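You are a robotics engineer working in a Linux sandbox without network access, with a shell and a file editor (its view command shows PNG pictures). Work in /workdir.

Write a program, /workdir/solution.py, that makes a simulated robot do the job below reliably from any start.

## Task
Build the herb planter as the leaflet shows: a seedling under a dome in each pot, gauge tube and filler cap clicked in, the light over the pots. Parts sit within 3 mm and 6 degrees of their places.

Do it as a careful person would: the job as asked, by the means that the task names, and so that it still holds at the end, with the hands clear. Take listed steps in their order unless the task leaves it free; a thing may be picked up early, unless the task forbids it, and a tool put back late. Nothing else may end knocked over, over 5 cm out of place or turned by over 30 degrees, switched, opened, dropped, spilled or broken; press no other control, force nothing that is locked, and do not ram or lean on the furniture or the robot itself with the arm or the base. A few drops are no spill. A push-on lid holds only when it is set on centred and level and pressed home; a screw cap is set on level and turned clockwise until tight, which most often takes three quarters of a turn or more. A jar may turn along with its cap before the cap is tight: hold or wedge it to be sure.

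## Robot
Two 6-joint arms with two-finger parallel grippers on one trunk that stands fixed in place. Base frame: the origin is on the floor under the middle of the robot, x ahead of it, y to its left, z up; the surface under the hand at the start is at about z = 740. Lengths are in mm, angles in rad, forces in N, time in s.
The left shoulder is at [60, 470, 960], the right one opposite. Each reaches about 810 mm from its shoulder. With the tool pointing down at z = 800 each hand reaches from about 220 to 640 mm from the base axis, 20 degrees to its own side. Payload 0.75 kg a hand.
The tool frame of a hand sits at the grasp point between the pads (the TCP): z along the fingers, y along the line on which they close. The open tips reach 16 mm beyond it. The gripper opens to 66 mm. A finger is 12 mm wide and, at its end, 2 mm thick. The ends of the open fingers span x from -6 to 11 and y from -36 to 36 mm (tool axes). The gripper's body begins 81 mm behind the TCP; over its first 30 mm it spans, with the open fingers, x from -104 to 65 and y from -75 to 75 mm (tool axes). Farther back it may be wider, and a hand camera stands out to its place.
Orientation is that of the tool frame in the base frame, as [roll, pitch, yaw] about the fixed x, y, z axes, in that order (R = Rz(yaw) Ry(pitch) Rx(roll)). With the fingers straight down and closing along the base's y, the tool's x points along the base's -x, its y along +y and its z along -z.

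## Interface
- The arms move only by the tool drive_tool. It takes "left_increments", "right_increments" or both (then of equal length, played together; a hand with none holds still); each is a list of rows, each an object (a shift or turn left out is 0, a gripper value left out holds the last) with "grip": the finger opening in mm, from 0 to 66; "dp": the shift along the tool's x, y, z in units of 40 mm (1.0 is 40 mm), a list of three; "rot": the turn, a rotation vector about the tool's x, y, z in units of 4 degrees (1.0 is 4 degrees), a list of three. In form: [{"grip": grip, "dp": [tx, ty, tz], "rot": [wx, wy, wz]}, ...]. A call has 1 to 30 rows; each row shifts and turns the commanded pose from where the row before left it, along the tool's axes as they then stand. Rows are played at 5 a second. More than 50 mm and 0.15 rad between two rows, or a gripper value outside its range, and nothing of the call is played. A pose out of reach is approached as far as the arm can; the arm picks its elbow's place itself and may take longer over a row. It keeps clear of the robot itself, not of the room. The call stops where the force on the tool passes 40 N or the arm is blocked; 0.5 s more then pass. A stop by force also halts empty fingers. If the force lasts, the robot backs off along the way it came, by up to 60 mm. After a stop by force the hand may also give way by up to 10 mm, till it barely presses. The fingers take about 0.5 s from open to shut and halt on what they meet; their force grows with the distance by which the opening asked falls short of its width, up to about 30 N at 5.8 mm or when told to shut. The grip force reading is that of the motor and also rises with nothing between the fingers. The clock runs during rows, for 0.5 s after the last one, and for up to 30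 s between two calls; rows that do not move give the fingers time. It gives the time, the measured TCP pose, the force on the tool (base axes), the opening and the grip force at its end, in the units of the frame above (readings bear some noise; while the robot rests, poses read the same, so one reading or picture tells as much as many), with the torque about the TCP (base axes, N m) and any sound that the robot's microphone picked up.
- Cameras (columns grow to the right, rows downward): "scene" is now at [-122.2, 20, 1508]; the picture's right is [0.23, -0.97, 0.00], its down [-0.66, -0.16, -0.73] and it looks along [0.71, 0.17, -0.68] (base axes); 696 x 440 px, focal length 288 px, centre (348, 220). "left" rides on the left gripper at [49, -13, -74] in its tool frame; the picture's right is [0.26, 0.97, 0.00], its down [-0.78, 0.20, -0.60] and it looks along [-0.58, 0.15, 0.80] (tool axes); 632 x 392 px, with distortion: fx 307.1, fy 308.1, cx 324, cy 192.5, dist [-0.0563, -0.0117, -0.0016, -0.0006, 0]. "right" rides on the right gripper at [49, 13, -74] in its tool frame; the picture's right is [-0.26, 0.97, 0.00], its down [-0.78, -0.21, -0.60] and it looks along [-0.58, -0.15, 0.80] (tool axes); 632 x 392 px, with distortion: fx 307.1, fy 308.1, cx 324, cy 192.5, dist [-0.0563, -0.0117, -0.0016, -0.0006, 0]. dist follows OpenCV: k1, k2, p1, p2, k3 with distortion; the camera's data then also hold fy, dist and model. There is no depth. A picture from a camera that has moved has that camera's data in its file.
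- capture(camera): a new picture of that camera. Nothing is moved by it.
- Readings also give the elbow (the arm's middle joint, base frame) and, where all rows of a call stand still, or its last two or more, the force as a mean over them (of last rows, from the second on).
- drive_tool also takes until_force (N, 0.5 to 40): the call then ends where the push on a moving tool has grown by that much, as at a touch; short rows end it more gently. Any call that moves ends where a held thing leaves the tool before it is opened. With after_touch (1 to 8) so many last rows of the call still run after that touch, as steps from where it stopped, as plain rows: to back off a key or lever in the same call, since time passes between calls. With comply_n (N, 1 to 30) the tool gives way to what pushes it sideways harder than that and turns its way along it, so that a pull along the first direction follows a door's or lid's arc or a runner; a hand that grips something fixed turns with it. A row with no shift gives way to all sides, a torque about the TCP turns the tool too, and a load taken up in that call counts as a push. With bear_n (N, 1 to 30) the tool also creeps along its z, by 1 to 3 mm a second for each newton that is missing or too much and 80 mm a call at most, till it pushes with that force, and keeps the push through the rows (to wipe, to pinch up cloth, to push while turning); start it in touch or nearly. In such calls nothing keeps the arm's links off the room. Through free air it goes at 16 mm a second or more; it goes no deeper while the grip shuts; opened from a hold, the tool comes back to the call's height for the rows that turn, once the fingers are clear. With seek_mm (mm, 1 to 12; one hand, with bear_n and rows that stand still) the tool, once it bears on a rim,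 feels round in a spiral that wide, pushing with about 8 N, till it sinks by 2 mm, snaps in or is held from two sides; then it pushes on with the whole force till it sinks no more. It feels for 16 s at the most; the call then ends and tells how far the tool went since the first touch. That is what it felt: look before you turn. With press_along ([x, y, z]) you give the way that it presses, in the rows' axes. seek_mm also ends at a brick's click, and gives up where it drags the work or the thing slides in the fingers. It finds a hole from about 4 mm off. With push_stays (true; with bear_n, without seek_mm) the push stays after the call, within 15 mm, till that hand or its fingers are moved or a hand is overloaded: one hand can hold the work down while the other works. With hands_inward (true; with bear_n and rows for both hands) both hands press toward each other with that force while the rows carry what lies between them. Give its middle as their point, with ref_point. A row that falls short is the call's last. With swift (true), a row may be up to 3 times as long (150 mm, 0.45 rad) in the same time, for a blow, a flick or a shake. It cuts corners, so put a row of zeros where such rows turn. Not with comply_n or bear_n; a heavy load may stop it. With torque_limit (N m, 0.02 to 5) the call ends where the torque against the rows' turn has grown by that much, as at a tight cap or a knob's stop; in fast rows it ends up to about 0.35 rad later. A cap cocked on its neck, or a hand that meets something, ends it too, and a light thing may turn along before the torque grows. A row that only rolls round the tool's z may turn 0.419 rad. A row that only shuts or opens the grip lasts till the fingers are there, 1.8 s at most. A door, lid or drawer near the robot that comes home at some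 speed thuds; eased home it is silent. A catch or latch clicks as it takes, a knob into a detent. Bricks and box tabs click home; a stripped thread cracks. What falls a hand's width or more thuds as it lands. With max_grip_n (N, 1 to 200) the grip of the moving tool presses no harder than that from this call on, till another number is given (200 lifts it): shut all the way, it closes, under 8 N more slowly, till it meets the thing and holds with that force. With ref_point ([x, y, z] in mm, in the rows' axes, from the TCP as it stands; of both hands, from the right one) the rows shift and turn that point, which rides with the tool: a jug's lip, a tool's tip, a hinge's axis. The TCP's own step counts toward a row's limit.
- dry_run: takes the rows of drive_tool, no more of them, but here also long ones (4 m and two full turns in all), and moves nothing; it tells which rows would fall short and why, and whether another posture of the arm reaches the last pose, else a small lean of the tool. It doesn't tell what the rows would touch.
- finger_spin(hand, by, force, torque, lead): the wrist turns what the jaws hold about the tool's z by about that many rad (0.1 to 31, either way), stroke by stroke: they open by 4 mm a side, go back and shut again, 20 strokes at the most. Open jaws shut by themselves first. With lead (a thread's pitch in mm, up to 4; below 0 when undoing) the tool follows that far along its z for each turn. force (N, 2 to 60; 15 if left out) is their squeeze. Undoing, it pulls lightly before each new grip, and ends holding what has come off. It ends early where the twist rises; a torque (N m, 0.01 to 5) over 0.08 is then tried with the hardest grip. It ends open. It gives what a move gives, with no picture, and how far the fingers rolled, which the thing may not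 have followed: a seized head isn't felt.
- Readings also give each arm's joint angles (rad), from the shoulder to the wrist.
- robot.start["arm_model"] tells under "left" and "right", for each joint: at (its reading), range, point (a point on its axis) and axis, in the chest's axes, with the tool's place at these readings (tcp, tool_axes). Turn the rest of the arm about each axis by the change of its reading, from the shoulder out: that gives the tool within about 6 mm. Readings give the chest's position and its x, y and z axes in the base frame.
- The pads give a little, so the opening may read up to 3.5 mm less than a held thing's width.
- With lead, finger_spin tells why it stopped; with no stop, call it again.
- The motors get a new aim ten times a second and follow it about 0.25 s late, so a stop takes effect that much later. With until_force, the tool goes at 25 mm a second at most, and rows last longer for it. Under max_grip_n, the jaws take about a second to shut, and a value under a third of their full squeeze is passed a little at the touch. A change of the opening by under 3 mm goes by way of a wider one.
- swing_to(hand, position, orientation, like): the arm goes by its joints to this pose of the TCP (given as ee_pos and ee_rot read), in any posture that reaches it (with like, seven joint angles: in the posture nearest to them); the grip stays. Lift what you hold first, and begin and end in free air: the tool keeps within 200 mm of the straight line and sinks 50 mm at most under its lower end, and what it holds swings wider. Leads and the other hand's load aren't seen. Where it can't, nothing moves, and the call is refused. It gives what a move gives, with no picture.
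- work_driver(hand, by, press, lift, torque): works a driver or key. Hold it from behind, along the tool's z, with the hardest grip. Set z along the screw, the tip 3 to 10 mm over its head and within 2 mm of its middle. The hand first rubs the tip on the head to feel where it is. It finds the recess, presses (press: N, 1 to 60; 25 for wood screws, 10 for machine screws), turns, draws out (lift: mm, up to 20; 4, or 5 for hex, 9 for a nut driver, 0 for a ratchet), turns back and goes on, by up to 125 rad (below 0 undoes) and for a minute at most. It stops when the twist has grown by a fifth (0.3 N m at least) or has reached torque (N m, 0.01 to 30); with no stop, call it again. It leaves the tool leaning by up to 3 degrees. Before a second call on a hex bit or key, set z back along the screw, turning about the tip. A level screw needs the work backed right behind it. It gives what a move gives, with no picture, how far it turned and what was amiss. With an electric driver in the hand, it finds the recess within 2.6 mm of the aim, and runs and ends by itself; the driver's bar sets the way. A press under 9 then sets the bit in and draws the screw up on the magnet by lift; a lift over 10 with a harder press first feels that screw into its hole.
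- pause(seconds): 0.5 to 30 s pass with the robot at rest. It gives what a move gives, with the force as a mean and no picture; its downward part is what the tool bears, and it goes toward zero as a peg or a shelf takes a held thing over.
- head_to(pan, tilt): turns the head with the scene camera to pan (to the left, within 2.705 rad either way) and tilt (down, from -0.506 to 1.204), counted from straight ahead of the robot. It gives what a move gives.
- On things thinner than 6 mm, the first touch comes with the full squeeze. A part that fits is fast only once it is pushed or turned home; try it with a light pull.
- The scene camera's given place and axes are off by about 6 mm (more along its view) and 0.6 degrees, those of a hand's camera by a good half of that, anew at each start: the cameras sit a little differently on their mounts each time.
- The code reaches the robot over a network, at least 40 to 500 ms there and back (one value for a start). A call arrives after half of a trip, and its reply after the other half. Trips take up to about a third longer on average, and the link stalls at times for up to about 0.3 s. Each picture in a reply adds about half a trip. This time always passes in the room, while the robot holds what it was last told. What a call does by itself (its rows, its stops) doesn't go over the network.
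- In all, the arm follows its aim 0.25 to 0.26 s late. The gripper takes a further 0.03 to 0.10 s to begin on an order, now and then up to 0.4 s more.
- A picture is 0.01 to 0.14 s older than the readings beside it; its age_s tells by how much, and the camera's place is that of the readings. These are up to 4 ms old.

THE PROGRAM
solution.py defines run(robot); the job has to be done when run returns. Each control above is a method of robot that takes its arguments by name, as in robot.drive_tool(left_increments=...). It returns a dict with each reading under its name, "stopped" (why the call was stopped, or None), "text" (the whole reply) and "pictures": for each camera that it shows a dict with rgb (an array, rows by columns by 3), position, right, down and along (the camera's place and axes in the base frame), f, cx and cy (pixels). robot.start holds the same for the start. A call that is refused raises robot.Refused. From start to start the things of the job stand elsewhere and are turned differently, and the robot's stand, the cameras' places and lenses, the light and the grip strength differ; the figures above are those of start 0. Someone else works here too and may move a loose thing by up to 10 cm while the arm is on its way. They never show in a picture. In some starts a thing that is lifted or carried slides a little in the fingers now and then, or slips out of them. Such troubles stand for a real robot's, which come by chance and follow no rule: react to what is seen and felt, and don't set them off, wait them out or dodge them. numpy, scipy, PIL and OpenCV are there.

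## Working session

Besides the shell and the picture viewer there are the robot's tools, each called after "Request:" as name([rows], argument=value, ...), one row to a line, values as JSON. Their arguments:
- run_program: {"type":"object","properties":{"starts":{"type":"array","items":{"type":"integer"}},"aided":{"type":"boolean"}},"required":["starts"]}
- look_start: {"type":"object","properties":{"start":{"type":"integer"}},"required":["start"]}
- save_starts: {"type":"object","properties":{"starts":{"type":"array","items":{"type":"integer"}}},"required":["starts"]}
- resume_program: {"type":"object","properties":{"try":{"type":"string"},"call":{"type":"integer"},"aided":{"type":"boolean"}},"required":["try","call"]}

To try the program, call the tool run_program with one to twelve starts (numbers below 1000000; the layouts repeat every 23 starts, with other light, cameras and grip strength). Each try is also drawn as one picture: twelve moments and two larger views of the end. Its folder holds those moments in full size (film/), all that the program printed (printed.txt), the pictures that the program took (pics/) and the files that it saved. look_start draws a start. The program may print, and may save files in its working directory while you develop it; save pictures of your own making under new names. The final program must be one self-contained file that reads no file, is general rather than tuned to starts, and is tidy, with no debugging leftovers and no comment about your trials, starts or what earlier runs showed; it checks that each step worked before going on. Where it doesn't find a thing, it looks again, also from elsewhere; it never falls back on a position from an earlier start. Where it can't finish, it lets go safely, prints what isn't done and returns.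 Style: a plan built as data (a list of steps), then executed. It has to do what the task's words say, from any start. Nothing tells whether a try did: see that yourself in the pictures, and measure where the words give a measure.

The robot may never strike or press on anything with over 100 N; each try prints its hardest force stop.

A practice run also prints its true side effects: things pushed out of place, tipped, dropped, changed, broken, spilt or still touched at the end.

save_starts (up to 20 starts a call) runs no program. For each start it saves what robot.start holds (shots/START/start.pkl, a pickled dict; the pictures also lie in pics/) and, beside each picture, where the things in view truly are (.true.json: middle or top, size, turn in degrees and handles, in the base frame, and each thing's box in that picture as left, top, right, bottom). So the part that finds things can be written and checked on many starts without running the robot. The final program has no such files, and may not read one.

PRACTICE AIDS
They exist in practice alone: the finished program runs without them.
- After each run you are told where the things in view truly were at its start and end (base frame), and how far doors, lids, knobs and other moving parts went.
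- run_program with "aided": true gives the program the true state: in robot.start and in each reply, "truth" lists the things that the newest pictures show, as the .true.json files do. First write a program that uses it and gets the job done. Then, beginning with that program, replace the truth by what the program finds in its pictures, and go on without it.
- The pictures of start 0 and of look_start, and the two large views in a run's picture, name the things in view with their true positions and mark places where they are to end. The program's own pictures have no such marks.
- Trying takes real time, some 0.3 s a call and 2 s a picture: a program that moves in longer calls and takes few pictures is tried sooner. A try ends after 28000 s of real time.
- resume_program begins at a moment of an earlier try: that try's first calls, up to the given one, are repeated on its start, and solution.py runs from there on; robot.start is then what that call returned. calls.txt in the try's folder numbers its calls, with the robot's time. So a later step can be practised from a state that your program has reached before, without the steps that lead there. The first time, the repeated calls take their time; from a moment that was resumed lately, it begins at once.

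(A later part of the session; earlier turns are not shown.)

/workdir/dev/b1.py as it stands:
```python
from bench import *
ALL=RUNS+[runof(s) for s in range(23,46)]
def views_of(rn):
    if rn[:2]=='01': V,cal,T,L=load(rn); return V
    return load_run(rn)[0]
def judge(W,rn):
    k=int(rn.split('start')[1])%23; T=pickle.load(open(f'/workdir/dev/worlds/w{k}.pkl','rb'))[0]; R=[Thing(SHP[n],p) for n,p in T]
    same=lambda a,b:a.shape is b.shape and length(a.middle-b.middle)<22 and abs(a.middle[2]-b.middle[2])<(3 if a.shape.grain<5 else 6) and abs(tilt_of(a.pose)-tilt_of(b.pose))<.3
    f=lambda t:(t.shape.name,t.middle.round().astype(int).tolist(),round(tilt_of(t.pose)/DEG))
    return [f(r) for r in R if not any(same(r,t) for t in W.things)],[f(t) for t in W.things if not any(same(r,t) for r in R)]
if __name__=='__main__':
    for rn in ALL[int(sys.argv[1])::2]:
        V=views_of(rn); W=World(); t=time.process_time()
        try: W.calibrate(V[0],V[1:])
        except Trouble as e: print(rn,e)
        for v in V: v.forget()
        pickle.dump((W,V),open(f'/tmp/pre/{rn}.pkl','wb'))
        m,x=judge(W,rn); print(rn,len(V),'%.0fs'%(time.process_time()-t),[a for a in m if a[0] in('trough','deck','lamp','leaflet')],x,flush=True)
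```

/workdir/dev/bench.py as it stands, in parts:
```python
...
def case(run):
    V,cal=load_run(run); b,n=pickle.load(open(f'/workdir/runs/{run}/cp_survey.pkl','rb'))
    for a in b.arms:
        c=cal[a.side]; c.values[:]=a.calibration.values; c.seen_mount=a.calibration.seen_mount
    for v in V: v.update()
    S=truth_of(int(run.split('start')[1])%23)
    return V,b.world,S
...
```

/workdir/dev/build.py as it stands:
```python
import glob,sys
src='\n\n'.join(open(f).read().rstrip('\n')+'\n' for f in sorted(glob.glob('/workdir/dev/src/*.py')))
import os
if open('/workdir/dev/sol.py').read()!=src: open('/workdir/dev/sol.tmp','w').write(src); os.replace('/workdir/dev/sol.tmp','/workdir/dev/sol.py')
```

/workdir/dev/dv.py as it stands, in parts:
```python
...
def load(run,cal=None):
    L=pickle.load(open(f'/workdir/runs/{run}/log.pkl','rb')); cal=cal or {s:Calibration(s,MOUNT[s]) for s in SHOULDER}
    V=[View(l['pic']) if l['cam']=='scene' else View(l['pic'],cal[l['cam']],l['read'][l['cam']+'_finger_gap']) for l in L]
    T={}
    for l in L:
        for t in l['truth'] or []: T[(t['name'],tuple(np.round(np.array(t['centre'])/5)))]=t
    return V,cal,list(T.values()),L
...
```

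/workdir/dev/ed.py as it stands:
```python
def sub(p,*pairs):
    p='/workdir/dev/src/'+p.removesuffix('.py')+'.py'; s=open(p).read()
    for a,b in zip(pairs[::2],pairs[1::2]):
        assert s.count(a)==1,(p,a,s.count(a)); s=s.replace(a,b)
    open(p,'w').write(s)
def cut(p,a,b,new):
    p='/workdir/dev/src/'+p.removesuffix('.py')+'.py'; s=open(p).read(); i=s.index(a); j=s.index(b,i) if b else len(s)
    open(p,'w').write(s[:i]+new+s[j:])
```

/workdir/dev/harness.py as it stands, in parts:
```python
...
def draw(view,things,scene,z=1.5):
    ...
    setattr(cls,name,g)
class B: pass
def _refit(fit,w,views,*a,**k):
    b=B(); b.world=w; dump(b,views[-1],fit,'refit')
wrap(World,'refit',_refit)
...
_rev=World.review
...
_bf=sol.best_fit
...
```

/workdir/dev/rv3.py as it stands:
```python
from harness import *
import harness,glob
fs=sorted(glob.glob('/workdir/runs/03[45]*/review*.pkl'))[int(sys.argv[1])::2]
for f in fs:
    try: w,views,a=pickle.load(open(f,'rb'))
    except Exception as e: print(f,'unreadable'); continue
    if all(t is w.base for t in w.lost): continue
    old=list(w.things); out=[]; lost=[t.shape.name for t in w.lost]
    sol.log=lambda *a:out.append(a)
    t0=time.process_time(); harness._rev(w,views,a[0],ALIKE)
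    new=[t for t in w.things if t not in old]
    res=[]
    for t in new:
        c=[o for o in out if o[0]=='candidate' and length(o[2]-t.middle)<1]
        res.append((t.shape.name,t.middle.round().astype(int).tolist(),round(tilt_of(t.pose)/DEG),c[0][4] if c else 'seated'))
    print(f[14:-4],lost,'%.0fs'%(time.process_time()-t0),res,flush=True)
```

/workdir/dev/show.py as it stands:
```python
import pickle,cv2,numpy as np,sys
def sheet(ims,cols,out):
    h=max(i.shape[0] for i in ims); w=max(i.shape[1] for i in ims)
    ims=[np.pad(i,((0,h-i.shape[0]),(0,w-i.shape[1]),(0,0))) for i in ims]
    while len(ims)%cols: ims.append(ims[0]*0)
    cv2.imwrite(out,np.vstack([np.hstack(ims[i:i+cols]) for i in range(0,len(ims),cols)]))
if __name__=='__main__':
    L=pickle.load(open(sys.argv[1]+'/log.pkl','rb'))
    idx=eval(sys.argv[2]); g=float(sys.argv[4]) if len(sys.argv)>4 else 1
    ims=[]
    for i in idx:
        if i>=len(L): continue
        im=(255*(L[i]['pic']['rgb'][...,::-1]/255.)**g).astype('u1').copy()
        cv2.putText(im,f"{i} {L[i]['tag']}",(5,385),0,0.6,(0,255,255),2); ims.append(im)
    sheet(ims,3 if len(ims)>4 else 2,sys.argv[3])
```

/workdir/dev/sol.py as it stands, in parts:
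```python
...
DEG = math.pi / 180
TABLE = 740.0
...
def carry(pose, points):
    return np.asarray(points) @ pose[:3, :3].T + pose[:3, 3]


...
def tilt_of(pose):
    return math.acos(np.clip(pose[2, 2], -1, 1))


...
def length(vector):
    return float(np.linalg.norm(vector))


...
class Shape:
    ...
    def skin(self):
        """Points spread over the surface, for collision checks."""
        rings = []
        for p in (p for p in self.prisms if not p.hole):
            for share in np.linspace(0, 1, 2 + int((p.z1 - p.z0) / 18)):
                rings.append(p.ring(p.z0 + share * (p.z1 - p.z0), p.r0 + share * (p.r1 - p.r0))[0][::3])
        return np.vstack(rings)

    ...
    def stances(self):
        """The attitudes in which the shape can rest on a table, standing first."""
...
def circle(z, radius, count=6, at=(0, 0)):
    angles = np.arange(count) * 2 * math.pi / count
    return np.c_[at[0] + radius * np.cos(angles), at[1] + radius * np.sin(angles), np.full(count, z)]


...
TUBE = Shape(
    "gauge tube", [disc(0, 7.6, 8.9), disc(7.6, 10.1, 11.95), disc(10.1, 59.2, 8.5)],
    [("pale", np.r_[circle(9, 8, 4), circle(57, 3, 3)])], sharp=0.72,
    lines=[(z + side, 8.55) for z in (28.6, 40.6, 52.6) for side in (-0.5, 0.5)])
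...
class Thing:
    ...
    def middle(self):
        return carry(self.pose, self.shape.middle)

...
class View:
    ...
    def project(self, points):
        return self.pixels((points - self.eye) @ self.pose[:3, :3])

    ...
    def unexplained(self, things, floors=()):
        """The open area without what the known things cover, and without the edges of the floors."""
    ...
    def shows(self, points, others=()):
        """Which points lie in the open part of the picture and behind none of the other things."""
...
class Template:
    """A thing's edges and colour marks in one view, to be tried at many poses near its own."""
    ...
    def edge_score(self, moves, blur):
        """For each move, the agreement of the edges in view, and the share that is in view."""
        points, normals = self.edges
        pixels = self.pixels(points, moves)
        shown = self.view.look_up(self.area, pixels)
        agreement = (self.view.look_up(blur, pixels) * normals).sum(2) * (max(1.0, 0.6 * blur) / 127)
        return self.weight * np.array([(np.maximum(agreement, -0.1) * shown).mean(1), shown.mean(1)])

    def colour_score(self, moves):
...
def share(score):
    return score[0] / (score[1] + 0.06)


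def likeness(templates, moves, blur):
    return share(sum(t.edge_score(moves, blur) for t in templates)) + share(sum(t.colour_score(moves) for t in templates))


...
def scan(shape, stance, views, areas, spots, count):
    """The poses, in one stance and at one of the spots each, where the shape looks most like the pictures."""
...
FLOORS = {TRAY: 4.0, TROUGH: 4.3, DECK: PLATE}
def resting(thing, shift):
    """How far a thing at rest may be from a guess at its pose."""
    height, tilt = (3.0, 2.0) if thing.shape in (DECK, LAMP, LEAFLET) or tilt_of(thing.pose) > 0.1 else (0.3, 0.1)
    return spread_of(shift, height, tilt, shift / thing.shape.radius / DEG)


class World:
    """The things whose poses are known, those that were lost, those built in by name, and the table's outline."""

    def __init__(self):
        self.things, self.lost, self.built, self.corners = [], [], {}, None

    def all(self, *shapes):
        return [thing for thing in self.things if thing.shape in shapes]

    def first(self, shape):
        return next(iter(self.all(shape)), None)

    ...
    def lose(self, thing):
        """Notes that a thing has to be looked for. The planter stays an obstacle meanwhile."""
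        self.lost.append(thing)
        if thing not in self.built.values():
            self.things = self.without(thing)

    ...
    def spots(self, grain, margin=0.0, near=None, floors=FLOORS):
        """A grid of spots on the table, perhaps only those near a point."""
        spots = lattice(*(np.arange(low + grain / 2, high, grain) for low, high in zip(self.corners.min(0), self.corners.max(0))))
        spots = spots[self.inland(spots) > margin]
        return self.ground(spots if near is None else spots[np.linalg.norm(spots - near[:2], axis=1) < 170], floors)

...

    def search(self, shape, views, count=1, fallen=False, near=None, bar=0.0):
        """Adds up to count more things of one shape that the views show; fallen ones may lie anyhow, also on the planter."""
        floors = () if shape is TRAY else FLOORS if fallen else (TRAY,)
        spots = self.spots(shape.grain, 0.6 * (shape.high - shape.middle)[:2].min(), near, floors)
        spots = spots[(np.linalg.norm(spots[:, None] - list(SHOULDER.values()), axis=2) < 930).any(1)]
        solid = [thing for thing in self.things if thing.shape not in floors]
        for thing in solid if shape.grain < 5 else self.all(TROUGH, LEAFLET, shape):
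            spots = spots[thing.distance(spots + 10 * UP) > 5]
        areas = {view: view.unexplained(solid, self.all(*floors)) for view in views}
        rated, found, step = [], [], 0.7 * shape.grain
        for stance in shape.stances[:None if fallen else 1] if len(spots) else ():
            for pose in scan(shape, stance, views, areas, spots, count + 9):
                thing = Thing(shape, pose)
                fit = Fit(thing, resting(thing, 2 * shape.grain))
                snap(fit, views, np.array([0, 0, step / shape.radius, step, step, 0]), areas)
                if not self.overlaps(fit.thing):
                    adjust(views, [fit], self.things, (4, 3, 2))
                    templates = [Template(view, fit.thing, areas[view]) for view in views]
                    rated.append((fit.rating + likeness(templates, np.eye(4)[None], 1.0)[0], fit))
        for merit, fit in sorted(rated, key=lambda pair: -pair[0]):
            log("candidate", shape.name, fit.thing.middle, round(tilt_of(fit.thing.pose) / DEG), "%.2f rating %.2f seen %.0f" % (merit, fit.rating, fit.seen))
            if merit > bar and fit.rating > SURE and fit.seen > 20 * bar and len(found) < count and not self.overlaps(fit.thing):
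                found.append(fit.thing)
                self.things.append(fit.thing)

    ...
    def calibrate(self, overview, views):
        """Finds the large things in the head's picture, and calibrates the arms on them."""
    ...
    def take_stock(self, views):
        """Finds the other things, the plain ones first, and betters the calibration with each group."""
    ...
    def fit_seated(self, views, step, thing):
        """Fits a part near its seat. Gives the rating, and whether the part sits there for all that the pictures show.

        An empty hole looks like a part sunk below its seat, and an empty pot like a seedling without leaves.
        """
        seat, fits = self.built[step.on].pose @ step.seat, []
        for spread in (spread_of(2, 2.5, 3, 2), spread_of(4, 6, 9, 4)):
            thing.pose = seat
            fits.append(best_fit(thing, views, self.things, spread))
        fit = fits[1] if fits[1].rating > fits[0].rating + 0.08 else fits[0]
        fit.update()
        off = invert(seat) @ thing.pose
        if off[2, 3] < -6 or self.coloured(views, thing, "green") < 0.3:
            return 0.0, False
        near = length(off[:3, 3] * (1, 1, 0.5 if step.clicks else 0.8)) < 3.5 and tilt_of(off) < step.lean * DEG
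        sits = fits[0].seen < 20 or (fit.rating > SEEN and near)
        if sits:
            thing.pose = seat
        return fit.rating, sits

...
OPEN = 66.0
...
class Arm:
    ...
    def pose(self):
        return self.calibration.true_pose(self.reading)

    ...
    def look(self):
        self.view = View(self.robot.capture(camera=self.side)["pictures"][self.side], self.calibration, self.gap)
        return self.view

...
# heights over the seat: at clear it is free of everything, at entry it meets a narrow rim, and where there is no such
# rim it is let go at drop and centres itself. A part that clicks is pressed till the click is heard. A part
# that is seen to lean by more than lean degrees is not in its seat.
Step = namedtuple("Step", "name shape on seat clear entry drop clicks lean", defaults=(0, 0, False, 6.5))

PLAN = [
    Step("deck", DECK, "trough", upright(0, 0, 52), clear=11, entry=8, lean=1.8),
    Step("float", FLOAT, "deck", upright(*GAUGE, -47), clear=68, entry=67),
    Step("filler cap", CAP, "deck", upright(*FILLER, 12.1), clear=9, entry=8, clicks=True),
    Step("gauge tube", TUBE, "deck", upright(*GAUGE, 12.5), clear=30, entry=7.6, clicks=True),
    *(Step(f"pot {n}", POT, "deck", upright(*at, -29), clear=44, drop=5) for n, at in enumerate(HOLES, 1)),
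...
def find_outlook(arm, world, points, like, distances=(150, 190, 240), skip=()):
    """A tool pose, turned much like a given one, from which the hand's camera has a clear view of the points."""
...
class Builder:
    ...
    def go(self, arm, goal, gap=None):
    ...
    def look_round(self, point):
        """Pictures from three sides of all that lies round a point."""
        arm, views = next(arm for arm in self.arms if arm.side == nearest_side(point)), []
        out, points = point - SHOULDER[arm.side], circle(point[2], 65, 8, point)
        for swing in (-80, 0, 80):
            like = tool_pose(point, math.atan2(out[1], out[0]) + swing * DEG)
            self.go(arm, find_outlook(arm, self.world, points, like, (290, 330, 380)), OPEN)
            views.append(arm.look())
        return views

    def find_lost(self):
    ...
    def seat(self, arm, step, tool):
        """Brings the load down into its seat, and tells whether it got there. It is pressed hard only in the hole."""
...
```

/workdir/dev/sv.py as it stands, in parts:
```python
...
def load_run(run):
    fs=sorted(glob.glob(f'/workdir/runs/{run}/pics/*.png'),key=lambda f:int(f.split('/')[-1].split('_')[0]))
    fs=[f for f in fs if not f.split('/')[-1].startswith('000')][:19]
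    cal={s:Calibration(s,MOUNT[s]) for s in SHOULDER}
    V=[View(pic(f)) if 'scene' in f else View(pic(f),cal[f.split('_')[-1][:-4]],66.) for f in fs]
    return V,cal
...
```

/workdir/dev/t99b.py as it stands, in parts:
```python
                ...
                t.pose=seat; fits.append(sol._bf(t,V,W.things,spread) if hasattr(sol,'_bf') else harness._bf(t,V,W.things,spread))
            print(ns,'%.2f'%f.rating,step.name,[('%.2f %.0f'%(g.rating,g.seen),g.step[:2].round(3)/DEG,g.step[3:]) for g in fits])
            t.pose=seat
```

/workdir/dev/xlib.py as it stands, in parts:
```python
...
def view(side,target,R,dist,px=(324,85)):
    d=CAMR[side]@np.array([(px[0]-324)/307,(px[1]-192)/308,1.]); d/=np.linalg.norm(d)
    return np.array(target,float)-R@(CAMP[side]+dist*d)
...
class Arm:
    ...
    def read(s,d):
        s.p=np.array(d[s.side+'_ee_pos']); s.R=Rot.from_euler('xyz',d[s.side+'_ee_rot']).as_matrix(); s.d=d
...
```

```bash
cd /workdir/dev; python - <<'E'
from ed import *
sub('75_plan','''# rim it is let go at drop and centres itself. A part that clicks is pressed till the click is heard. A part
# that is seen to lean by more than lean degrees is not in its seat.
Step = namedtuple("Step", "name shape on seat clear entry drop clicks lean", defaults=(0, 0, False, 6.5))
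''','''# rim it is let go at drop and centres itself. A part that clicks is pressed till the click is heard. Within slack
# (sideways, up, and lean in degrees) a part that the pictures show near its seat counts as being in it.
Step = namedtuple("Step", "name shape on seat clear entry drop clicks slack", defaults=(0, 0, False, (3.5, 4.4, 6.5)))
''','entry=8, lean=1.8)','entry=8, slack=(7, 3.5, 1.4))',
'clear=9, entry=8, clicks=True)','clear=9, entry=8, clicks=True, slack=(3.5, 7, 6.5))',
'entry=7.6, clicks=True)','entry=7.6, clicks=True, slack=(3.5, 7, 6.5))')
sub('60_world','''        near = length(off[:3, 3] * (1, 1, 0.5 if step.clicks else 0.8)) < 3.5 and tilt_of(off) < step.lean * DEG
''','''        sideways, up, lean = step.slack
        near = length(off[:3, 3] / (sideways, sideways, up)) < 1 and tilt_of(off) < lean * DEG
''')
E
python build.py; cat > t111.py <<'E'
from harness import *
import harness,glob
for f in sorted(glob.glob('/workdir/runs/039_start111/review*.pkl'))[:16]:
    w,views,a=pickle.load(open(f,'rb'))
    P=np.array([635.,-246,754])
    if length(a[0][:2]-P[:2])>230: print(f[-14:],a[0],a[1],'far'); continue
    out=[]; sol.log=lambda *a:out.append(a)
    harness._rev(w,views,*a)
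    print(f[-14:],a[0],a[1],'d %.0f'%length(a[0][:2]-P[:2]),[bool(v.shows(P[None],w.things).any()) for v in views],[(o[2].round(),o[3],o[4]) for o in out if o[0]=='candidate'][:2])
E
python t111.py
```

```text
review0048.pkl [470.9 179.6 743.8] 2.1 far
review0054.pkl [545.  141.  743.8] 2.1 far
review0060.pkl [355.  141.  743.8] 2.1 far
review0066.pkl [545.  331.  745.2] 2.1 far
review0072.pkl [355.  331.  745.2] 2.1 far
review0079.pkl [545. -49. 740.] 2.1 d 217 [False, False, False] [(array([ 563., -198.,  774.]), 179, '1.61 rating 0.38 seen 200'), (array([ 457., -152.,  755.]), 93, '1.56 rating 0.47 seen 82')]
review0085.pkl [355. -49. 740.] 2.1 far
review0092.pkl [735. 141. 740.] 2.1 far
review0098.pkl [735. 331. 740.] 2.1 far
review0105.pkl [735. -49. 740.] 2.1 d 221 [True, False, False] [(array([809., -28., 750.]), 94, '1.95 rating 0.84 seen 25'), (array([840., -16., 751.]), 94, '1.75 rating 0.80 seen 23')]
review0112.pkl [545.  521.  756.2] 2.1 far
review0118.pkl [355.  521.  756.2] 2.1 far
review0125.pkl [ 545.  -239.   743.9] 2.1 d 90 [False, True, True] [(array([ 523., -305.,  753.]), 94, '1.67 rating 0.44 seen 155'), (array([ 495., -314.,  774.]), 0, '1.66 rating 0.46 seen 140')]
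review0132.pkl [735. 521. 740.] 2.1 far
review0139.pkl [ 355.  -239.   743.9] 2.1 far
review0145.pkl [ 735. -239.  740.] 2.1 d 100 [False, False, False] [(array([ 635., -246.,  754.]), 94, '2.34 rating 0.85 seen 86'), (array([ 635., -236.,  754.]), 94, '2.22 rating 0.80 seen 134')]
```

```bash
cd /workdir/dev; cmp final_037.py ../solution.py && echo fallback in place; diff -r src_old10 src; cat src/50_search.py | sed -n 1,130p
```

```text
fallback in place
diff -r src_old10/60_world.py src/60_world.py
204c204,207
<         """Fits a part near its seat. Gives the rating, and whether the part sits there for all that the pictures show."""
---
>         """Fits a part near its seat. Gives the rating, and whether the part sits there for all that the pictures show.
> 
>         An empty hole looks like a part sunk below its seat, and an empty pot like a seedling without leaves.
>         """
211,212d213
<         if self.coloured(views, thing, "green") < 0.3:
<             return 0.0, False
214c215,218
<         near = length(off[:3, 3] * (1, 1, 0.5 if step.clicks else 0.8)) < 3.5 and tilt_of(off) < step.lean * DEG
---
>         if off[2, 3] < -6 or self.coloured(views, thing, "green") < 0.3:
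>             return 0.0, False
>         sideways, up, lean = step.slack
>         near = length(off[:3, 3] / (sideways, sideways, up)) < 1 and tilt_of(off) < lean * DEG
diff -r src_old10/75_plan.py src/75_plan.py
5,7c5,7
< # rim it is let go at drop and centres itself. A part that clicks is pressed till the click is heard. A part
< # that is seen to lean by more than lean degrees is not in its seat.
< Step = namedtuple("Step", "name shape on seat clear entry drop clicks lean", defaults=(0, 0, False, 6.5))
---
> # rim it is let go at drop and centres itself. A part that clicks is pressed till the click is heard. Within slack
> # (sideways, up, and lean in degrees) a part that the pictures show near its seat counts as being in it.
> Step = namedtuple("Step", "name shape on seat clear entry drop clicks slack", defaults=(0, 0, False, (3.5, 4.4, 6.5)))
10c10
<     Step("deck", DECK, "trough", upright(0, 0, 52), clear=11, entry=8, lean=1.8),
---
>     Step("deck", DECK, "trough", upright(0, 0, 52), clear=11, entry=8, slack=(7, 3.5, 1.4)),
12,13c12,13
<     Step("filler cap", CAP, "deck", upright(*FILLER, 12.1), clear=9, entry=8, clicks=True),
<     Step("gauge tube", TUBE, "deck", upright(*GAUGE, 12.5), clear=30, entry=7.6, clicks=True),
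---
>     Step("filler cap", CAP, "deck", upright(*FILLER, 12.1), clear=9, entry=8, clicks=True, slack=(3.5, 7, 6.5)),
>     Step("gauge tube", TUBE, "deck", upright(*GAUGE, 12.5), clear=30, entry=7.6, clicks=True, slack=(3.5, 7, 6.5)),
# ---------------------------------------------------------------- searching pictures

class Template:
    """A thing's edges and colour marks in one view, to be tried at many poses near its own."""

    def __init__(self, view, thing, area=None, scene=(), most=60):
        self.view, self.shape, self.pose = view, thing.shape, thing.pose
        self.area, self.most = view.layer("open") if area is None else area, most
        self.others = [other for other in scene if other is not thing and not other.shape.clear]
        self.marks = [(colour, carry(thing.pose, marks)) for colour, marks in thing.shape.marks]
        self.weight = view.weight(thing.middle)

    def edges(self):
        """Points spread evenly over the edges in the picture, and twice the angle of each one's normal."""
        view = self.view
        points, spans = self.shape.edges(carry(invert(self.pose), view.eye))
        points, spans = carry(self.pose, points), spans @ self.pose[:3, :3].T
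        along = (view.project(points + 0.1 * spans) - view.project(points)) * 10
        stretch = np.minimum(np.linalg.norm(along, axis=1), 40) + 1e-9
        for other in self.others:
            stretch[other.hides(points, view.eye)] = 1e-9
        picks = np.searchsorted(np.cumsum(stretch), (np.arange(self.most) + 0.5) / self.most * stretch.sum())
        angles = 2 * np.arctan2(along[picks, 0], -along[picks, 1])
        return points[picks], np.c_[np.cos(angles), np.sin(angles)].astype(np.float32)

    def pixels(self, points, moves):
        poses = (invert(self.view.pose) @ moves).astype(np.float32)
        return self.view.pixels(points.astype(np.float32) @ poses[:, :3, :3].transpose(0, 2, 1) + poses[:, None, :3, 3])

    def edge_score(self, moves, blur):
        """For each move, the agreement of the edges in view, and the share that is in view."""
        points, normals = self.edges
        pixels = self.pixels(points, moves)
        shown = self.view.look_up(self.area, pixels)
        agreement = (self.view.look_up(blur, pixels) * normals).sum(2) * (max(1.0, 0.6 * blur) / 127)
        return self.weight * np.array([(np.maximum(agreement, -0.1) * shown).mean(1), shown.mean(1)])

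    def colour_score(self, moves):
        total = np.zeros((2, len(moves)))
        for colour, points in self.marks:
            pixels = self.pixels(points, moves)
            shown = self.view.look_up(self.area, pixels)
            match = self.view.look_up(colour.removeprefix("not "), pixels) / 255
            total += [((1 - match if colour.startswith("not ") else match) * shown).mean(1), shown.mean(1)]
        return self.weight * total / max(len(self.marks), 1)


def share(score):
    return score[0] / (score[1] + 0.06)


def likeness(templates, moves, blur):
    return share(sum(t.edge_score(moves, blur) for t in templates)) + share(sum(t.colour_score(moves) for t in templates))


def climb(score, spread, rounds, count):
    """The best step that sampling finds, drawing ever closer round the best samples."""
    random, spread = np.random.default_rng(0), np.asarray(spread, float)
    middle, scatter = np.zeros(len(spread)), np.eye(len(spread))
    best = middle
    for index in range(rounds):
        draws = middle + random.normal(size=(count, len(spread))) @ np.linalg.cholesky(scatter).T
        draws[0] = best
        leaders = draws[np.argsort(-score(draws * spread, index / rounds))[:max(6, count // 12)]]
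        scatter = 0.3 * scatter + 0.7 * (leaders - middle).T @ (leaders - middle) / len(leaders)
        middle, best = leaders.mean(0), leaders[0]
    return best * spread


def snap(fit, views, spread, areas=None, scene=()):
    """Moves a fit's thing to where it looks most like the pictures, within about the spread."""
    thing, free = fit.thing, np.flatnonzero(spread)
    templates = [Template(view, thing, areas and areas[view], scene) for view in views if view.faces(thing)]
    if not templates:
        return 0.0
    anchor = fit.anchor @ motion(fit.step)

    def moves(steps):
        return anchor @ motions(steps @ np.eye(6)[free]) @ invert(anchor)

    def score(steps, progress):
        return likeness(templates, moves(steps), 3.0 if progress < 0.5 else 1.0) - 0.004 * ((steps / spread[free]) ** 2).sum(1)

    best = moves(climb(score, spread[free], 8, 50 * len(free))[None])
    fit.step[:] = step_of(invert(fit.anchor) @ best[0] @ anchor)
    fit.update()
    return float(likeness(templates, best, 1.0)[0])


def best_fit(thing, views, scene, spread, anchor=None):
    """Fits a thing from many starts within about the spread, as like edges side by side can trap a single fit."""
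    guess, random, fits = thing.pose, np.random.default_rng(0), []
    stray = spread * (spread > np.repeat((0.4 * DEG, 1.2), 3))

    def merit(fit):
        return fit.rating - 0.01 * ((fit.step / spread) ** 2).sum()

    for index in range(20 if stray.any() else 1):
        thing.pose = guess
        fit = Fit(thing, spread, anchor)
        if index in (1, 2):
            snap(fit, views, 0.5 * index * stray, scene=scene)
        elif index:
            fit.step[:] = max(fits, key=merit).step + random.normal(size=6) * stray * random.uniform(0.1, 0.6)
            fit.update()
        adjust(views, [fit], scene, (6, 4, 3, 2, 2))
        fits.append(fit)
        if index > 7 and max(fits, key=merit).rating > 1:
            break
    fit = max(fits, key=merit)
    fit.update()
    return fit


def scan(shape, stance, views, areas, spots, count):
    """The poses, in one stance and at one of the spots each, where the shape looks most like the pictures."""
    standing = abs(stance[2, 2]) > 0.99
    period = shape.period if stance is shape.stances[0] else 2 * math.pi
    yaws = [0.0] if standing and shape.round else np.arange(-period / 2, period / 2, 1.4 * shape.grain / shape.radius)
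    scores = np.zeros((len(yaws), len(spots)))
    tiles = np.unique(np.floor(spots[:, :2] / (50 * shape.grain)), axis=0, return_inverse=True)[1].ravel()
    for members in (np.flatnonzero(tiles == tile) for tile in range(tiles.max() + 1)):
        middle = spots[members].mean(0)
        moves = motions(np.c_[np.zeros((len(members), 3)), spots[members] - middle])
        worth = {view: view.look_up(areas[view], view.project(spots[members] + 20 * UP)).mean() * view.weight(middle) for view in views}
        seeing = sorted((view for view in views if worth[view]), key=worth.get)[-6:]
        for index, yaw in enumerate(yaws if seeing else ()):
            templates = [Template(view, Thing(shape, upright(*middle, yaw) @ stance), areas[view], most=36) for view in seeing]
            colour = share(sum(template.colour_score(moves) for template in templates))
```

```bash
cd /workdir/dev; cat > t111b.py <<'E'
from harness import *
import harness,glob
from show import sheet
ims=[]
w2,views,a=pickle.load(open('/workdir/runs/039_start111/review0145.pkl','rb')); old=list(w2.things); harness._rev(w2,views,*a); tube=[t for t in w2.things if t not in old][0]
for n in (125,145):
    w,views,a=pickle.load(open(f'/workdir/runs/039_start111/review{n:04d}.pkl','rb'))
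    t=Thing(TUBE,tube.pose); f=sol._bf(t,views,w.things,resting(t,4)) if hasattr(sol,'_bf') else harness._bf(t,views,w.things,resting(t,4)); print(n,f.rating,f.seen,t.middle)
    for v in views:
        u=v.project(t.middle[None])[0]; im=draw(v,[t],w.things,1.0); cv2.circle(im,tuple(np.clip(u,-999,999).astype(int).tolist()),45,(0,255,0),1); ims.append(cv2.resize(im,(506,314),interpolation=cv2.INTER_AREA))
sheet(ims,3,'/tmp/v.png')
E
python t111b.py
```

```text
125 0.5369465682987421 181.63740812719604 [ 634.8 -243.5  752.9]
145 0.8562280076148537 83.23931655686158 [ 634.8 -246.8  753.8]
```

View /tmp/v.png

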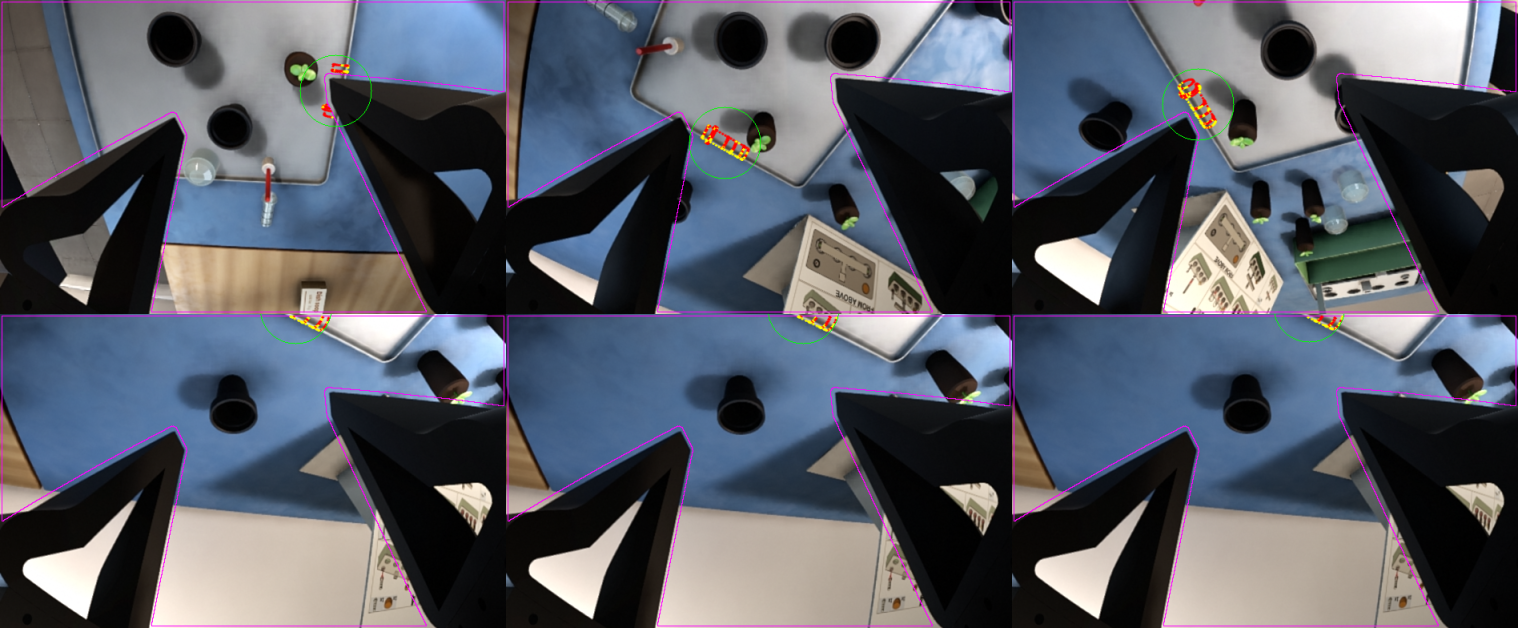

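```bash
cd /workdir/dev; sed -n 130,140p src/50_search.py; cat > t111c.py <<'E'
from harness import *
import harness,bench,sys
for rn in sys.argv[1:]:
    V=bench.load_run(rn)[0]; out=[]; sol.log=lambda *a:out.append(a)
    W=World(); W.calibrate(V[0],V[1:]); W.take_stock(V)
    print(rn,[t.shape.name for t in W.lost],[(t.middle.round(),round(tilt_of(t.pose)/DEG)) for t in W.all(TUBE)])
    c=[o for o in out if o[0]=='candidate' and o[1]=='gauge tube']
    for o in c[:2]+[o for o in c if o[3]>45][:5]: print('   ',o[2].round(),o[3],o[4])
E
(python t111c.py 039_start111 035_start88 > /tmp/a.txt 2>&1 &  python t111c.py 037_start111 035_start89 > /tmp/b.txt 2>&1; wait); cat /tmp/a.txt /tmp/b.txt
```

```text
            colour = share(sum(template.colour_score(moves) for template in templates))
            likely = colour > 0.5
            if likely.any():
                edges = sum(template.edge_score(moves[likely], 1.0 if shape.grain < 5 else 3.0) for template in templates)
                scores[index, members[likely]] = np.minimum(colour[likely], 0.85) + share(edges)
    best, poses = scores.max(0), []
    while len(poses) < count and best.max() > 0:
        index = best.argmax()
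        poses.append(upright(*spots[index], yaws[scores[:, index].argmax()]) @ stance)
        best[np.linalg.norm(spots - spots[index], axis=1) < 4 * shape.grain] = 0
    return poses
039_start111 ['gauge tube'] []
    [ 331. -127.  773.] 0 1.55 rating 0.43 seen 497
    [ 577. -360.  773.] 0 1.49 rating 0.45 seen 330
    [639. 347. 754.] 94 1.76 rating 0.62 seen 245
    [450. 479. 787.] 180 1.66 rating 0.40 seen 395
    [581. 406. 787.] 179 1.59 rating 0.50 seen 356
    [ 330. -127.  774.] 178 1.55 rating 0.41 seen 504
    [589. 473. 785.] 180 1.50 rating 0.40 seen 374
035_start88 ['gauge tube'] []
    [ 325. -128.  774.] 0 1.67 rating 0.53 seen 455
    [ 572. -361.  774.] 0 1.58 rating 0.54 seen 328
    [ 349. -101.  748.] 95 1.81 rating 0.54 seen 286
    [637. 346. 755.] 94 1.75 rating 0.67 seen 233
    [450. 477. 786.] 179 1.70 rating 0.51 seen 401
    [ 321. -148.  756.] 94 1.66 rating 0.53 seen 426
    [525. 474. 783.] 179 1.62 rating 0.52 seen 342
037_start111 [] [(array([ 561., -426.,  749.]), 95)]
    [507.  55. 770.] 0 1.61 rating 0.53 seen 583
    [509.  66. 770.] 0 1.59 rating 0.54 seen 554
    [ 560. -426.  750.] 94 2.22 rating 0.92 seen 354
    [635. 348. 755.] 94 1.84 rating 0.77 seen 236
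    [ 606. -374.  755.] 94 1.67 rating 0.53 seen 291
    [450. 478. 787.] 179 1.67 rating 0.40 seen 395
    [331. -99. 751.] 93 1.62 rating 0.37 seen 249
035_start89 [] [(array([ 421., -150.,  773.]), 0)]
    [ 421. -150.  774.] 0 2.59 rating 1.13 seen 694
    [282. -64. 774.] 0 1.52 rating 0.55 seen 576
```

```bash
cd /workdir/dev; cat > t111d.py <<'E'
from harness import *
import harness,bench,sys
from show import sheet
b,n=pickle.load(open('/workdir/runs/039_start111/cp_filler_cap.pkl','rb'))
w,views,a=pickle.load(open('/workdir/runs/039_start111/review0407.pkl','rb')); harness._rev(w,views,*a); pose=w.first(TUBE).pose
print(pose.round(2))
ims=[]
for rn in ('039_start111','035_start88'):
    V,W,S=bench.case(rn); W.things=[t for t in W.things if t.shape is not TUBE]
    t=Thing(TUBE,pose); f=harness._bf(t,V[1:],W.things,resting(t,3))
    solid=[x for x in W.things if x.shape not in FLOORS]
    areas={v:v.unexplained(solid,W.all(*FLOORS)) for v in V}
    print(rn,t.middle,'%.2f %.0f'%(f.rating,f.seen))
    I=np.eye(4)[None]
    for v in V:
        T=Template(v,t,areas[v],most=36); c=T.colour_score(I); e=T.edge_score(I,1.0)
        if e[1,0]>0.01:
            print('  w %.2f colour %.2f/%.2f edge %.2f/%.2f'%(T.weight,c[0,0]/T.weight,c[1,0]/T.weight,e[0,0]/T.weight,e[1,0]/T.weight))
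            if v.calibration and len(ims)<12:
                u=v.project(t.middle[None])[0].astype(int); im=np.pad(v.rgb[...,::-1],((50,50),(50,50),(0,0)))[max(u[1],0):u[1]+100,max(u[0],0):u[0]+100]
                if im.shape[:2]==(100,100): ims.append(cv2.resize(im,None,fx=2.4,fy=2.4,interpolation=cv2.INTER_CUBIC))
    Ts=[Template(v,t,areas[v]) for v in V]
    print('  colour',share(sum(T.colour_score(I) for T in Ts)),'edge',share(sum(T.edge_score(I,1.0) for T in Ts)))
sheet(ims,6,'/tmp/v.png')
E
python t111d.py
```

```text
[[   0.01    1.     -0.07  562.75]
 [   0.07   -0.07   -0.99 -396.19]
 [  -1.      0.     -0.07  751.68]
 [   0.      0.      0.      1.  ]]
039_start111 [ 559.06 -424.57  749.13] 0.97 335
  w 0.30 colour 0.78/1.00 edge 0.23/1.00
  w 0.54 colour 0.57/0.57 edge 0.16/0.75
  w 1.00 colour 1.00/1.00 edge 0.34/1.00
  w 1.00 colour 1.00/1.00 edge 0.33/1.00
  w 1.00 colour 0.71/0.71 edge 0.16/0.78
  w 0.88 colour 1.00/1.00 edge 0.21/1.00
  w 0.35 colour 0.64/0.71 edge 0.13/0.72
  colour [0.97] edge [0.26]
035_start88 [ 562.19 -427.54  749.77] 0.97 324
  w 0.30 colour 0.35/1.00 edge 0.17/1.00
  w 0.54 colour 0.57/0.57 edge 0.18/0.78
  w 1.00 colour 0.93/1.00 edge 0.28/1.00
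  w 1.00 colour 0.86/1.00 edge 0.25/1.00
  w 1.00 colour 0.43/0.43 edge 0.19/0.56
  w 0.90 colour 0.96/1.00 edge 0.23/1.00
  w 0.35 colour 0.55/0.57 edge 0.16/0.69
  colour [0.88] edge [0.24]
```

View /tmp/v.png

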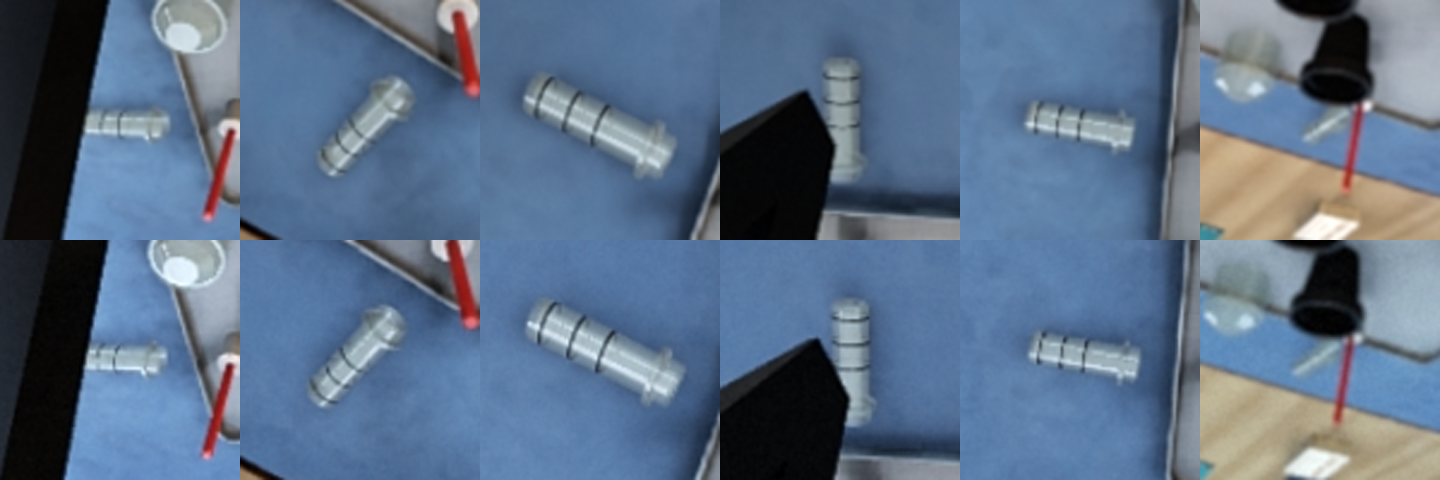

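```bash
cd /workdir/dev; python - <<'E'
from ed import *
sub('60_world','''        for stance in shape.stances[:None if fallen else 1] if len(spots) else ():
            for pose in scan(shape, stance, views, areas, spots, count + 9):
''','''        bare = spots[:, 2] == TABLE
        for stance, level in itertools.product(shape.stances[:None if fallen else 1], np.unique(bare)):
            for pose in scan(shape, stance, views, areas, spots[bare == level], count + 7):
''','''                    rated.append((fit.rating + likeness(templates, np.eye(4)[None], 1.0)[0], fit))
''','''                    rated.append((fit.rating + likeness(templates, np.eye(4)[None], 1.0)[0] - self.distrust(views, thing), fit))
''','''    def search(self, shape''','''    def distrust(self, views, thing):
        """What speaks against a find: that the pictures show only its fringe, or that it was missed there more than once."""
        missed = sum(other.shape is thing.shape and length(other.middle - thing.middle) < 15 for other in self.missed)
        inner = carry(thing.pose, (thing.shape.middle + thing.shape.skin[::7]) / 2)
        return 0.25 * max(missed - 1, 0) + 0.4 * all(view.shows(inner).mean() < 0.7 for view in views)

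    def search(self, shape''','''        self.things, self.lost, self.built, self.corners = [], [], {}, None
''','''        self.things, self.lost, self.missed, self.built, self.corners = [], [], [], {}, None
''','''        self.lost.append(thing)
        if thing not in''','''        self.lost.append(thing)
        self.missed.append(Thing(thing.shape, thing.pose))
        if thing not in''','''    """The things whose poses are known, those that were lost, those built in by name, and the table's outline."""
''','''    """The things whose poses are known, those that are lost or ever were, those built in by name, and the table's outline."""
''')
sub('90_build','''            self.go(arm, find_outlook(arm, self.world, points, like, (290, 330, 380)), OPEN)
            views.append(arm.look())
''','''            self.go(arm, find_outlook(arm, self.world, points, like, (290, 330, 380)), OPEN)
            if all(length((arm.pose - view.tool)[:3, 3]) > 12 for view in views):
                views.append(arm.look())
''')
E
python - <<'E'
s=open('/workdir/dev/harness.py').read()
s=s.replace("class B: pass\n","class B: pass\nWorld.missed=[]\n")
open('/workdir/dev/harness.py','w').write(s)
E
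python build.py; cat b2.py; ls /tmp/pre | wc -l; (python t111c.py 039_start111 > /tmp/a.txt 2>&1 &  python t111c.py 035_start88 > /tmp/b.txt 2>&1; wait); cat /tmp/a.txt /tmp/b.txt
```

```text
from b1 import *
runs=ALL[int(sys.argv[1])::2] if sys.argv[1].isdigit() and len(sys.argv[1])==1 else sys.argv[1:]
for rn in runs:
    W,V=pickle.load(open(f'/tmp/pre/{rn}.pkl','rb')); t=time.process_time()
    fl=open(f'/tmp/pre/{rn}.log','w'); sol.log=lambda *a:print(*a,file=fl)
    try: W.take_stock(V)
    except Trouble as e: print(rn,e)
    print(rn,'%.0fs'%(time.process_time()-t),*judge(W,rn),flush=True); fl.close()
    for v in V: v.forget()
    pickle.dump((W,V),open(f'/tmp/pre/{rn}.post','wb'))
159
039_start111 [] [(array([ 559., -425.,  749.]), 94)]
    [ 331. -127.  773.] 0 1.55 rating 0.43 seen 496
    [ 391. -375.  770.] 0 1.54 rating 0.52 seen 297
    [ 559. -425.  749.] 94 2.28 rating 1.01 seen 353
    [451. 479. 786.] 180 1.65 rating 0.40 seen 396
    [638. 347. 755.] 94 1.55 rating 0.67 seen 243
    [ 331. -125.  773.] 179 1.50 rating 0.41 seen 488
    [850. -61. 750.] 94 1.50 rating 0.35 seen 80
035_start88 [] [(array([ 557., -427.,  750.]), 94)]
    [ 325. -128.  774.] 0 1.66 rating 0.52 seen 455
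    [ 387. -375.  769.] 0 1.57 rating 0.53 seen 336
    [ 557. -427.  750.] 94 2.29 rating 0.99 seen 360
    [634. 349. 754.] 94 1.85 rating 0.72 seen 220
    [450. 477. 786.] 179 1.70 rating 0.51 seen 401
    [775. -80. 748.] 94 1.66 rating 0.49 seen 146
    [ 327. -131.  774.] 179 1.61 rating 0.45 seen 478
```

```bash
cd /workdir/dev; (python b2.py 0 > /tmp/b0.txt 2>&1; python rv3.py 0 > /tmp/r0.txt 2>&1) & (python b2.py 1 > /tmp/b1.txt 2>&1; python rv3.py 1 > /tmp/r1.txt 2>&1) & wait; cat /tmp/b0.txt /tmp/b1.txt | grep -v '\[\] \[\]$'; cat /tmp/b0.txt /tmp/b1.txt | wc -l
```

```text
Still running in the background as job /tmp/bash_jobs.1000/e1077fcbecec (pid 27240).
```

```bash
cat /tmp/bash_jobs.1000/e1077fcbecec/stdout; cat /tmp/r0.txt /tmp/r1.txt | sort | grep -v '\[\]$' | cut -c1-200; cat /tmp/r0.txt /tmp/r1.txt | grep -c '\[\]$'; cd /workdir/runs; grep -l "slipped out" */printed.txt
```

```text
53
034_start70/review0473 ['seedling'] 2s [('seedling', [763, -195, 776], 0, '2.87 rating 1.11 seen 133')]
034_start71/review0434 ['seedling'] 1s [('seedling', [276, 34, 802], 0, 'seated')]
034_start71/review0447 ['dome'] 8s [('dome', [578, 7, 761], 0, '2.62 rating 0.94 seen 228')]
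034_start71/review0476 ['seedling'] 5s [('seedling', [356, -455, 776], 0, '2.20 rating 0.84 seen 90')]
034_start72/review0630 ['post'] 6s [('post', [596, 362, 750], 90, '2.85 rating 1.11 seen 114')]
034_start72/review0638 ['post'] 7s [('post', [595, 362, 752], 90, '2.89 rating 1.11 seen 200')]
034_start72/review0646 ['post'] 8s [('post', [596, 362, 752], 90, '2.89 rating 1.09 seen 200')]
034_start74/review0490 ['dome'] 6s [('dome', [548, -49, 761], 0, '2.17 rating 0.89 seen 214')]
034_start74/review0498 ['dome'] 7s [('dome', [548, -50, 761], 0, '2.40 rating 0.91 seen 216')]
034_start74/review0506 ['dome'] 6s [('dome', [548, -49, 761], 0, '2.19 rating 0.92 seen 214')]
034_start74/review0514 ['dome'] 7s [('dome', [548, -50, 761], 0, '2.41 rating 0.93 seen 215')]
034_start74/review0522 ['dome'] 6s [('dome', [548, -49, 761], 0, '2.37 rating 0.90 seen 217')]
034_start74/review0530 ['dome'] 7s [('dome', [548, -49, 761], 0, '2.40 rating 0.90 seen 216')]
034_start74/review0538 ['dome'] 6s [('dome', [548, -49, 761], 0, '2.19 rating 0.90 seen 215')]
034_start74/review0546 ['dome'] 7s [('dome', [548, -49, 761], 0, '2.40 rating 0.90 seen 216')]
034_start74/review0554 ['dome'] 6s [('dome', [548, -49, 761], 0, '2.36 rating 0.88 seen 216')]
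034_start74/review0562 ['dome'] 7s [('dome', [548, -50, 761], 0, '2.41 rating 0.93 seen 216')]
034_start74/review0570 ['dome'] 6s [('dome', [548, -49, 761], 0, '2.40 rating 0.92 seen 216')]
034_start75/review0453 ['seedling'] 2s [('seedling', [318, 33, 802], 0, 'seated')]
034_start75/review0495 ['seedling'] 4s [('seedling', [343, -224, 759], 87, '2.25 rating 0.85 seen 133')]
035_start85/review0385 ['seedling'] 9s [('seedling', [245, -177, 776], 0, '2.46 rating 0.95 seen 120')]
035_start85/review0401 ['seedling'] 8s [('seedling', [245, -177, 776], 0, '2.43 rating 0.90 seen 120')]
41
031_start1/printed.txt
031_start3/printed.txt
031_start5/printed.txt
034_start72/printed.txt
```

```bash
cd /workdir/runs; for r in 031_start1 031_start3 034_start72; do echo == $r; grep -B7 -A3 "TROUBLE.*slipped" $r/trace.txt | tr -s ' ' | cut -c1-210 | head -26; done; grep -c "left the tool" 03*/trace.txt | grep -v ':0'; grep -c "thud" 03*/trace.txt | grep -v ':0'
```

```text
== 031_start1
340 833s r 8 [307.6 29.1 903.3] F [-3.6 -3. 19.6] gap 48.8 32.5 
341 835s r 7 [303.3 29.7 875.3] F [-2.2 2.5 15.6] gap 42.8 32.8 
 miss [-4.8 6.1 -3.4] [ 1.1 -0.1 -0.1]
342 capture right
 load pot step [ 4. -2.4 -3.2] [-15.9 0.6 -22.5] doubt [1.4 0.3 1.6] [0.3 0.2 0.3] rating 0.92 seen 149 vs truth [ 2.8 -2.9 1.2]
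 refit deck step [0. 0. 0.1] [0.6 0.4 0. ] doubt [0.1 0.1 0.1] [0.2 0.2 0.2] rating 0.61 seen 246 vs truth [ 4.6 -2.5 4. ]
343 838s r 11 [306.7 21.9 862.6] F [-1.3 -3.9 2.6] gap 0.0 25.6 stops so far: 1, the hardest at 40 N | stopped in row 7 (right hand): the force on the tool passed its limit at 40 N (the readings are from after 
 TROUBLE the pot slipped out
344 840s r 3 [305.3 22.7 862.7] F [-1.6 -4.5 1.5] gap 0.0 25.8 stops so far: 1, the hardest at 40 N
345 843s r 10 [314.4 28.4 907.8] F [ 0.8 1.6 -2.7] gap 0.0 26.3 stops so far: 1, the hardest at 40 N
346 844s r 0 {'position': [314.4, 28.4, 922.8], 'orientation': [3.1, 0.84, -3.11]} [313.1 24.7 906.8] F [-0.5 -1.9 -1.3] gap 0.0 25.9 stops so far: 1, the hardest at 40 N
== 031_start3
257 653s r 13 [534.1 -42.6 860.3] F [ 0. -0.9 14.2] gap 15.2 20.4 
 pressed 10 [-9.4 -8. 1.8]
258 656s r 10 [532.7 -44.5 859. ] F [ 6.5 3.9 23.8] gap 15.2 20.5 
 pressed 16 [-10.8 -10.1 0.5]
259 659s r 10 [529.9 -46.8 856.1] F [ 5.4 4.6 26.1] gap 15.2 20.6 
 pressed 22 [-14.1 -13.3 -2.4]
260 661s r 10 [519.5 -56.7 824. ] F [-2. -1.6 2.8] gap 0.0 15.7 stops so far: 1, the hardest at 40 N | stopped in row 8 (right hand): the force on the tool passed its limit at 40 N (the readings are from after 
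 TROUBLE the gauge tube slipped out
261 662s r 3 [519.6 -56.7 824. ] F [-1.3 -1.3 -0.3] gap 0.0 16.4 stops so far: 1, the hardest at 40 N
262 665s r 10 [521.9 -52.7 862.4] F [ 0.7 1.6 -3.3] gap 0.0 16.6 stops so far: 1, the hardest at 40 N
263 666s r 0 {'position': [521.9, -52.7, 877.4], 'orientation': [-3.12, 0.5, -2.24]} [519.6 -54.7 862.3] F [1. 1.4 0.4] gap 0.0 16.6 stops so far: 1, the hardest at 40 N
== 034_start72
619 1274s l 7 [632.6 285. 841. ] F [ 6.3 -2. 0.8] gap 31.2 0.0 
 miss [-1.3 3.6 -4.8] [0.5 0.2 0.6]
620 1276s l 7 [633.8 281.3 846.8] F [-6.1 2.1 0.8] gap 31.2 0.0 
 miss [ 0. -0.4 1.5] [-0.3 0.2 -0.2]
621 1277s l 3 [633.7 281.2 846.8] F [-12. 4.3 0.1] gap 15.1 21.1 
622 1280s l 9 [637.4 281.1 868.7] F [ 0.7 -0.3 -5.1] gap 15.1 20.5 
623 1283s l 21 [583.6 207.4 969.8] F [ 3.4 -1. 2. ] gap 0.0 16.4 stopped in row 10 (left hand): the held thing left the tool; the commanded pose is now the measured one
 TROUBLE the post slipped out
624 1284s l 3 [584.2 208.4 969.7] F [ 3.5 -1.7 2. ] gap 0.0 16.1 
625 1287s l 12 [546.8 261.3 944.4] F [ 7.2 -3.1 2.3] gap 66.0 0.1 
626 capture left
031_start5/trace.txt:2
034_start72/trace.txt:1
031_start4/trace.txt:1
031_start5/trace.txt:1
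```

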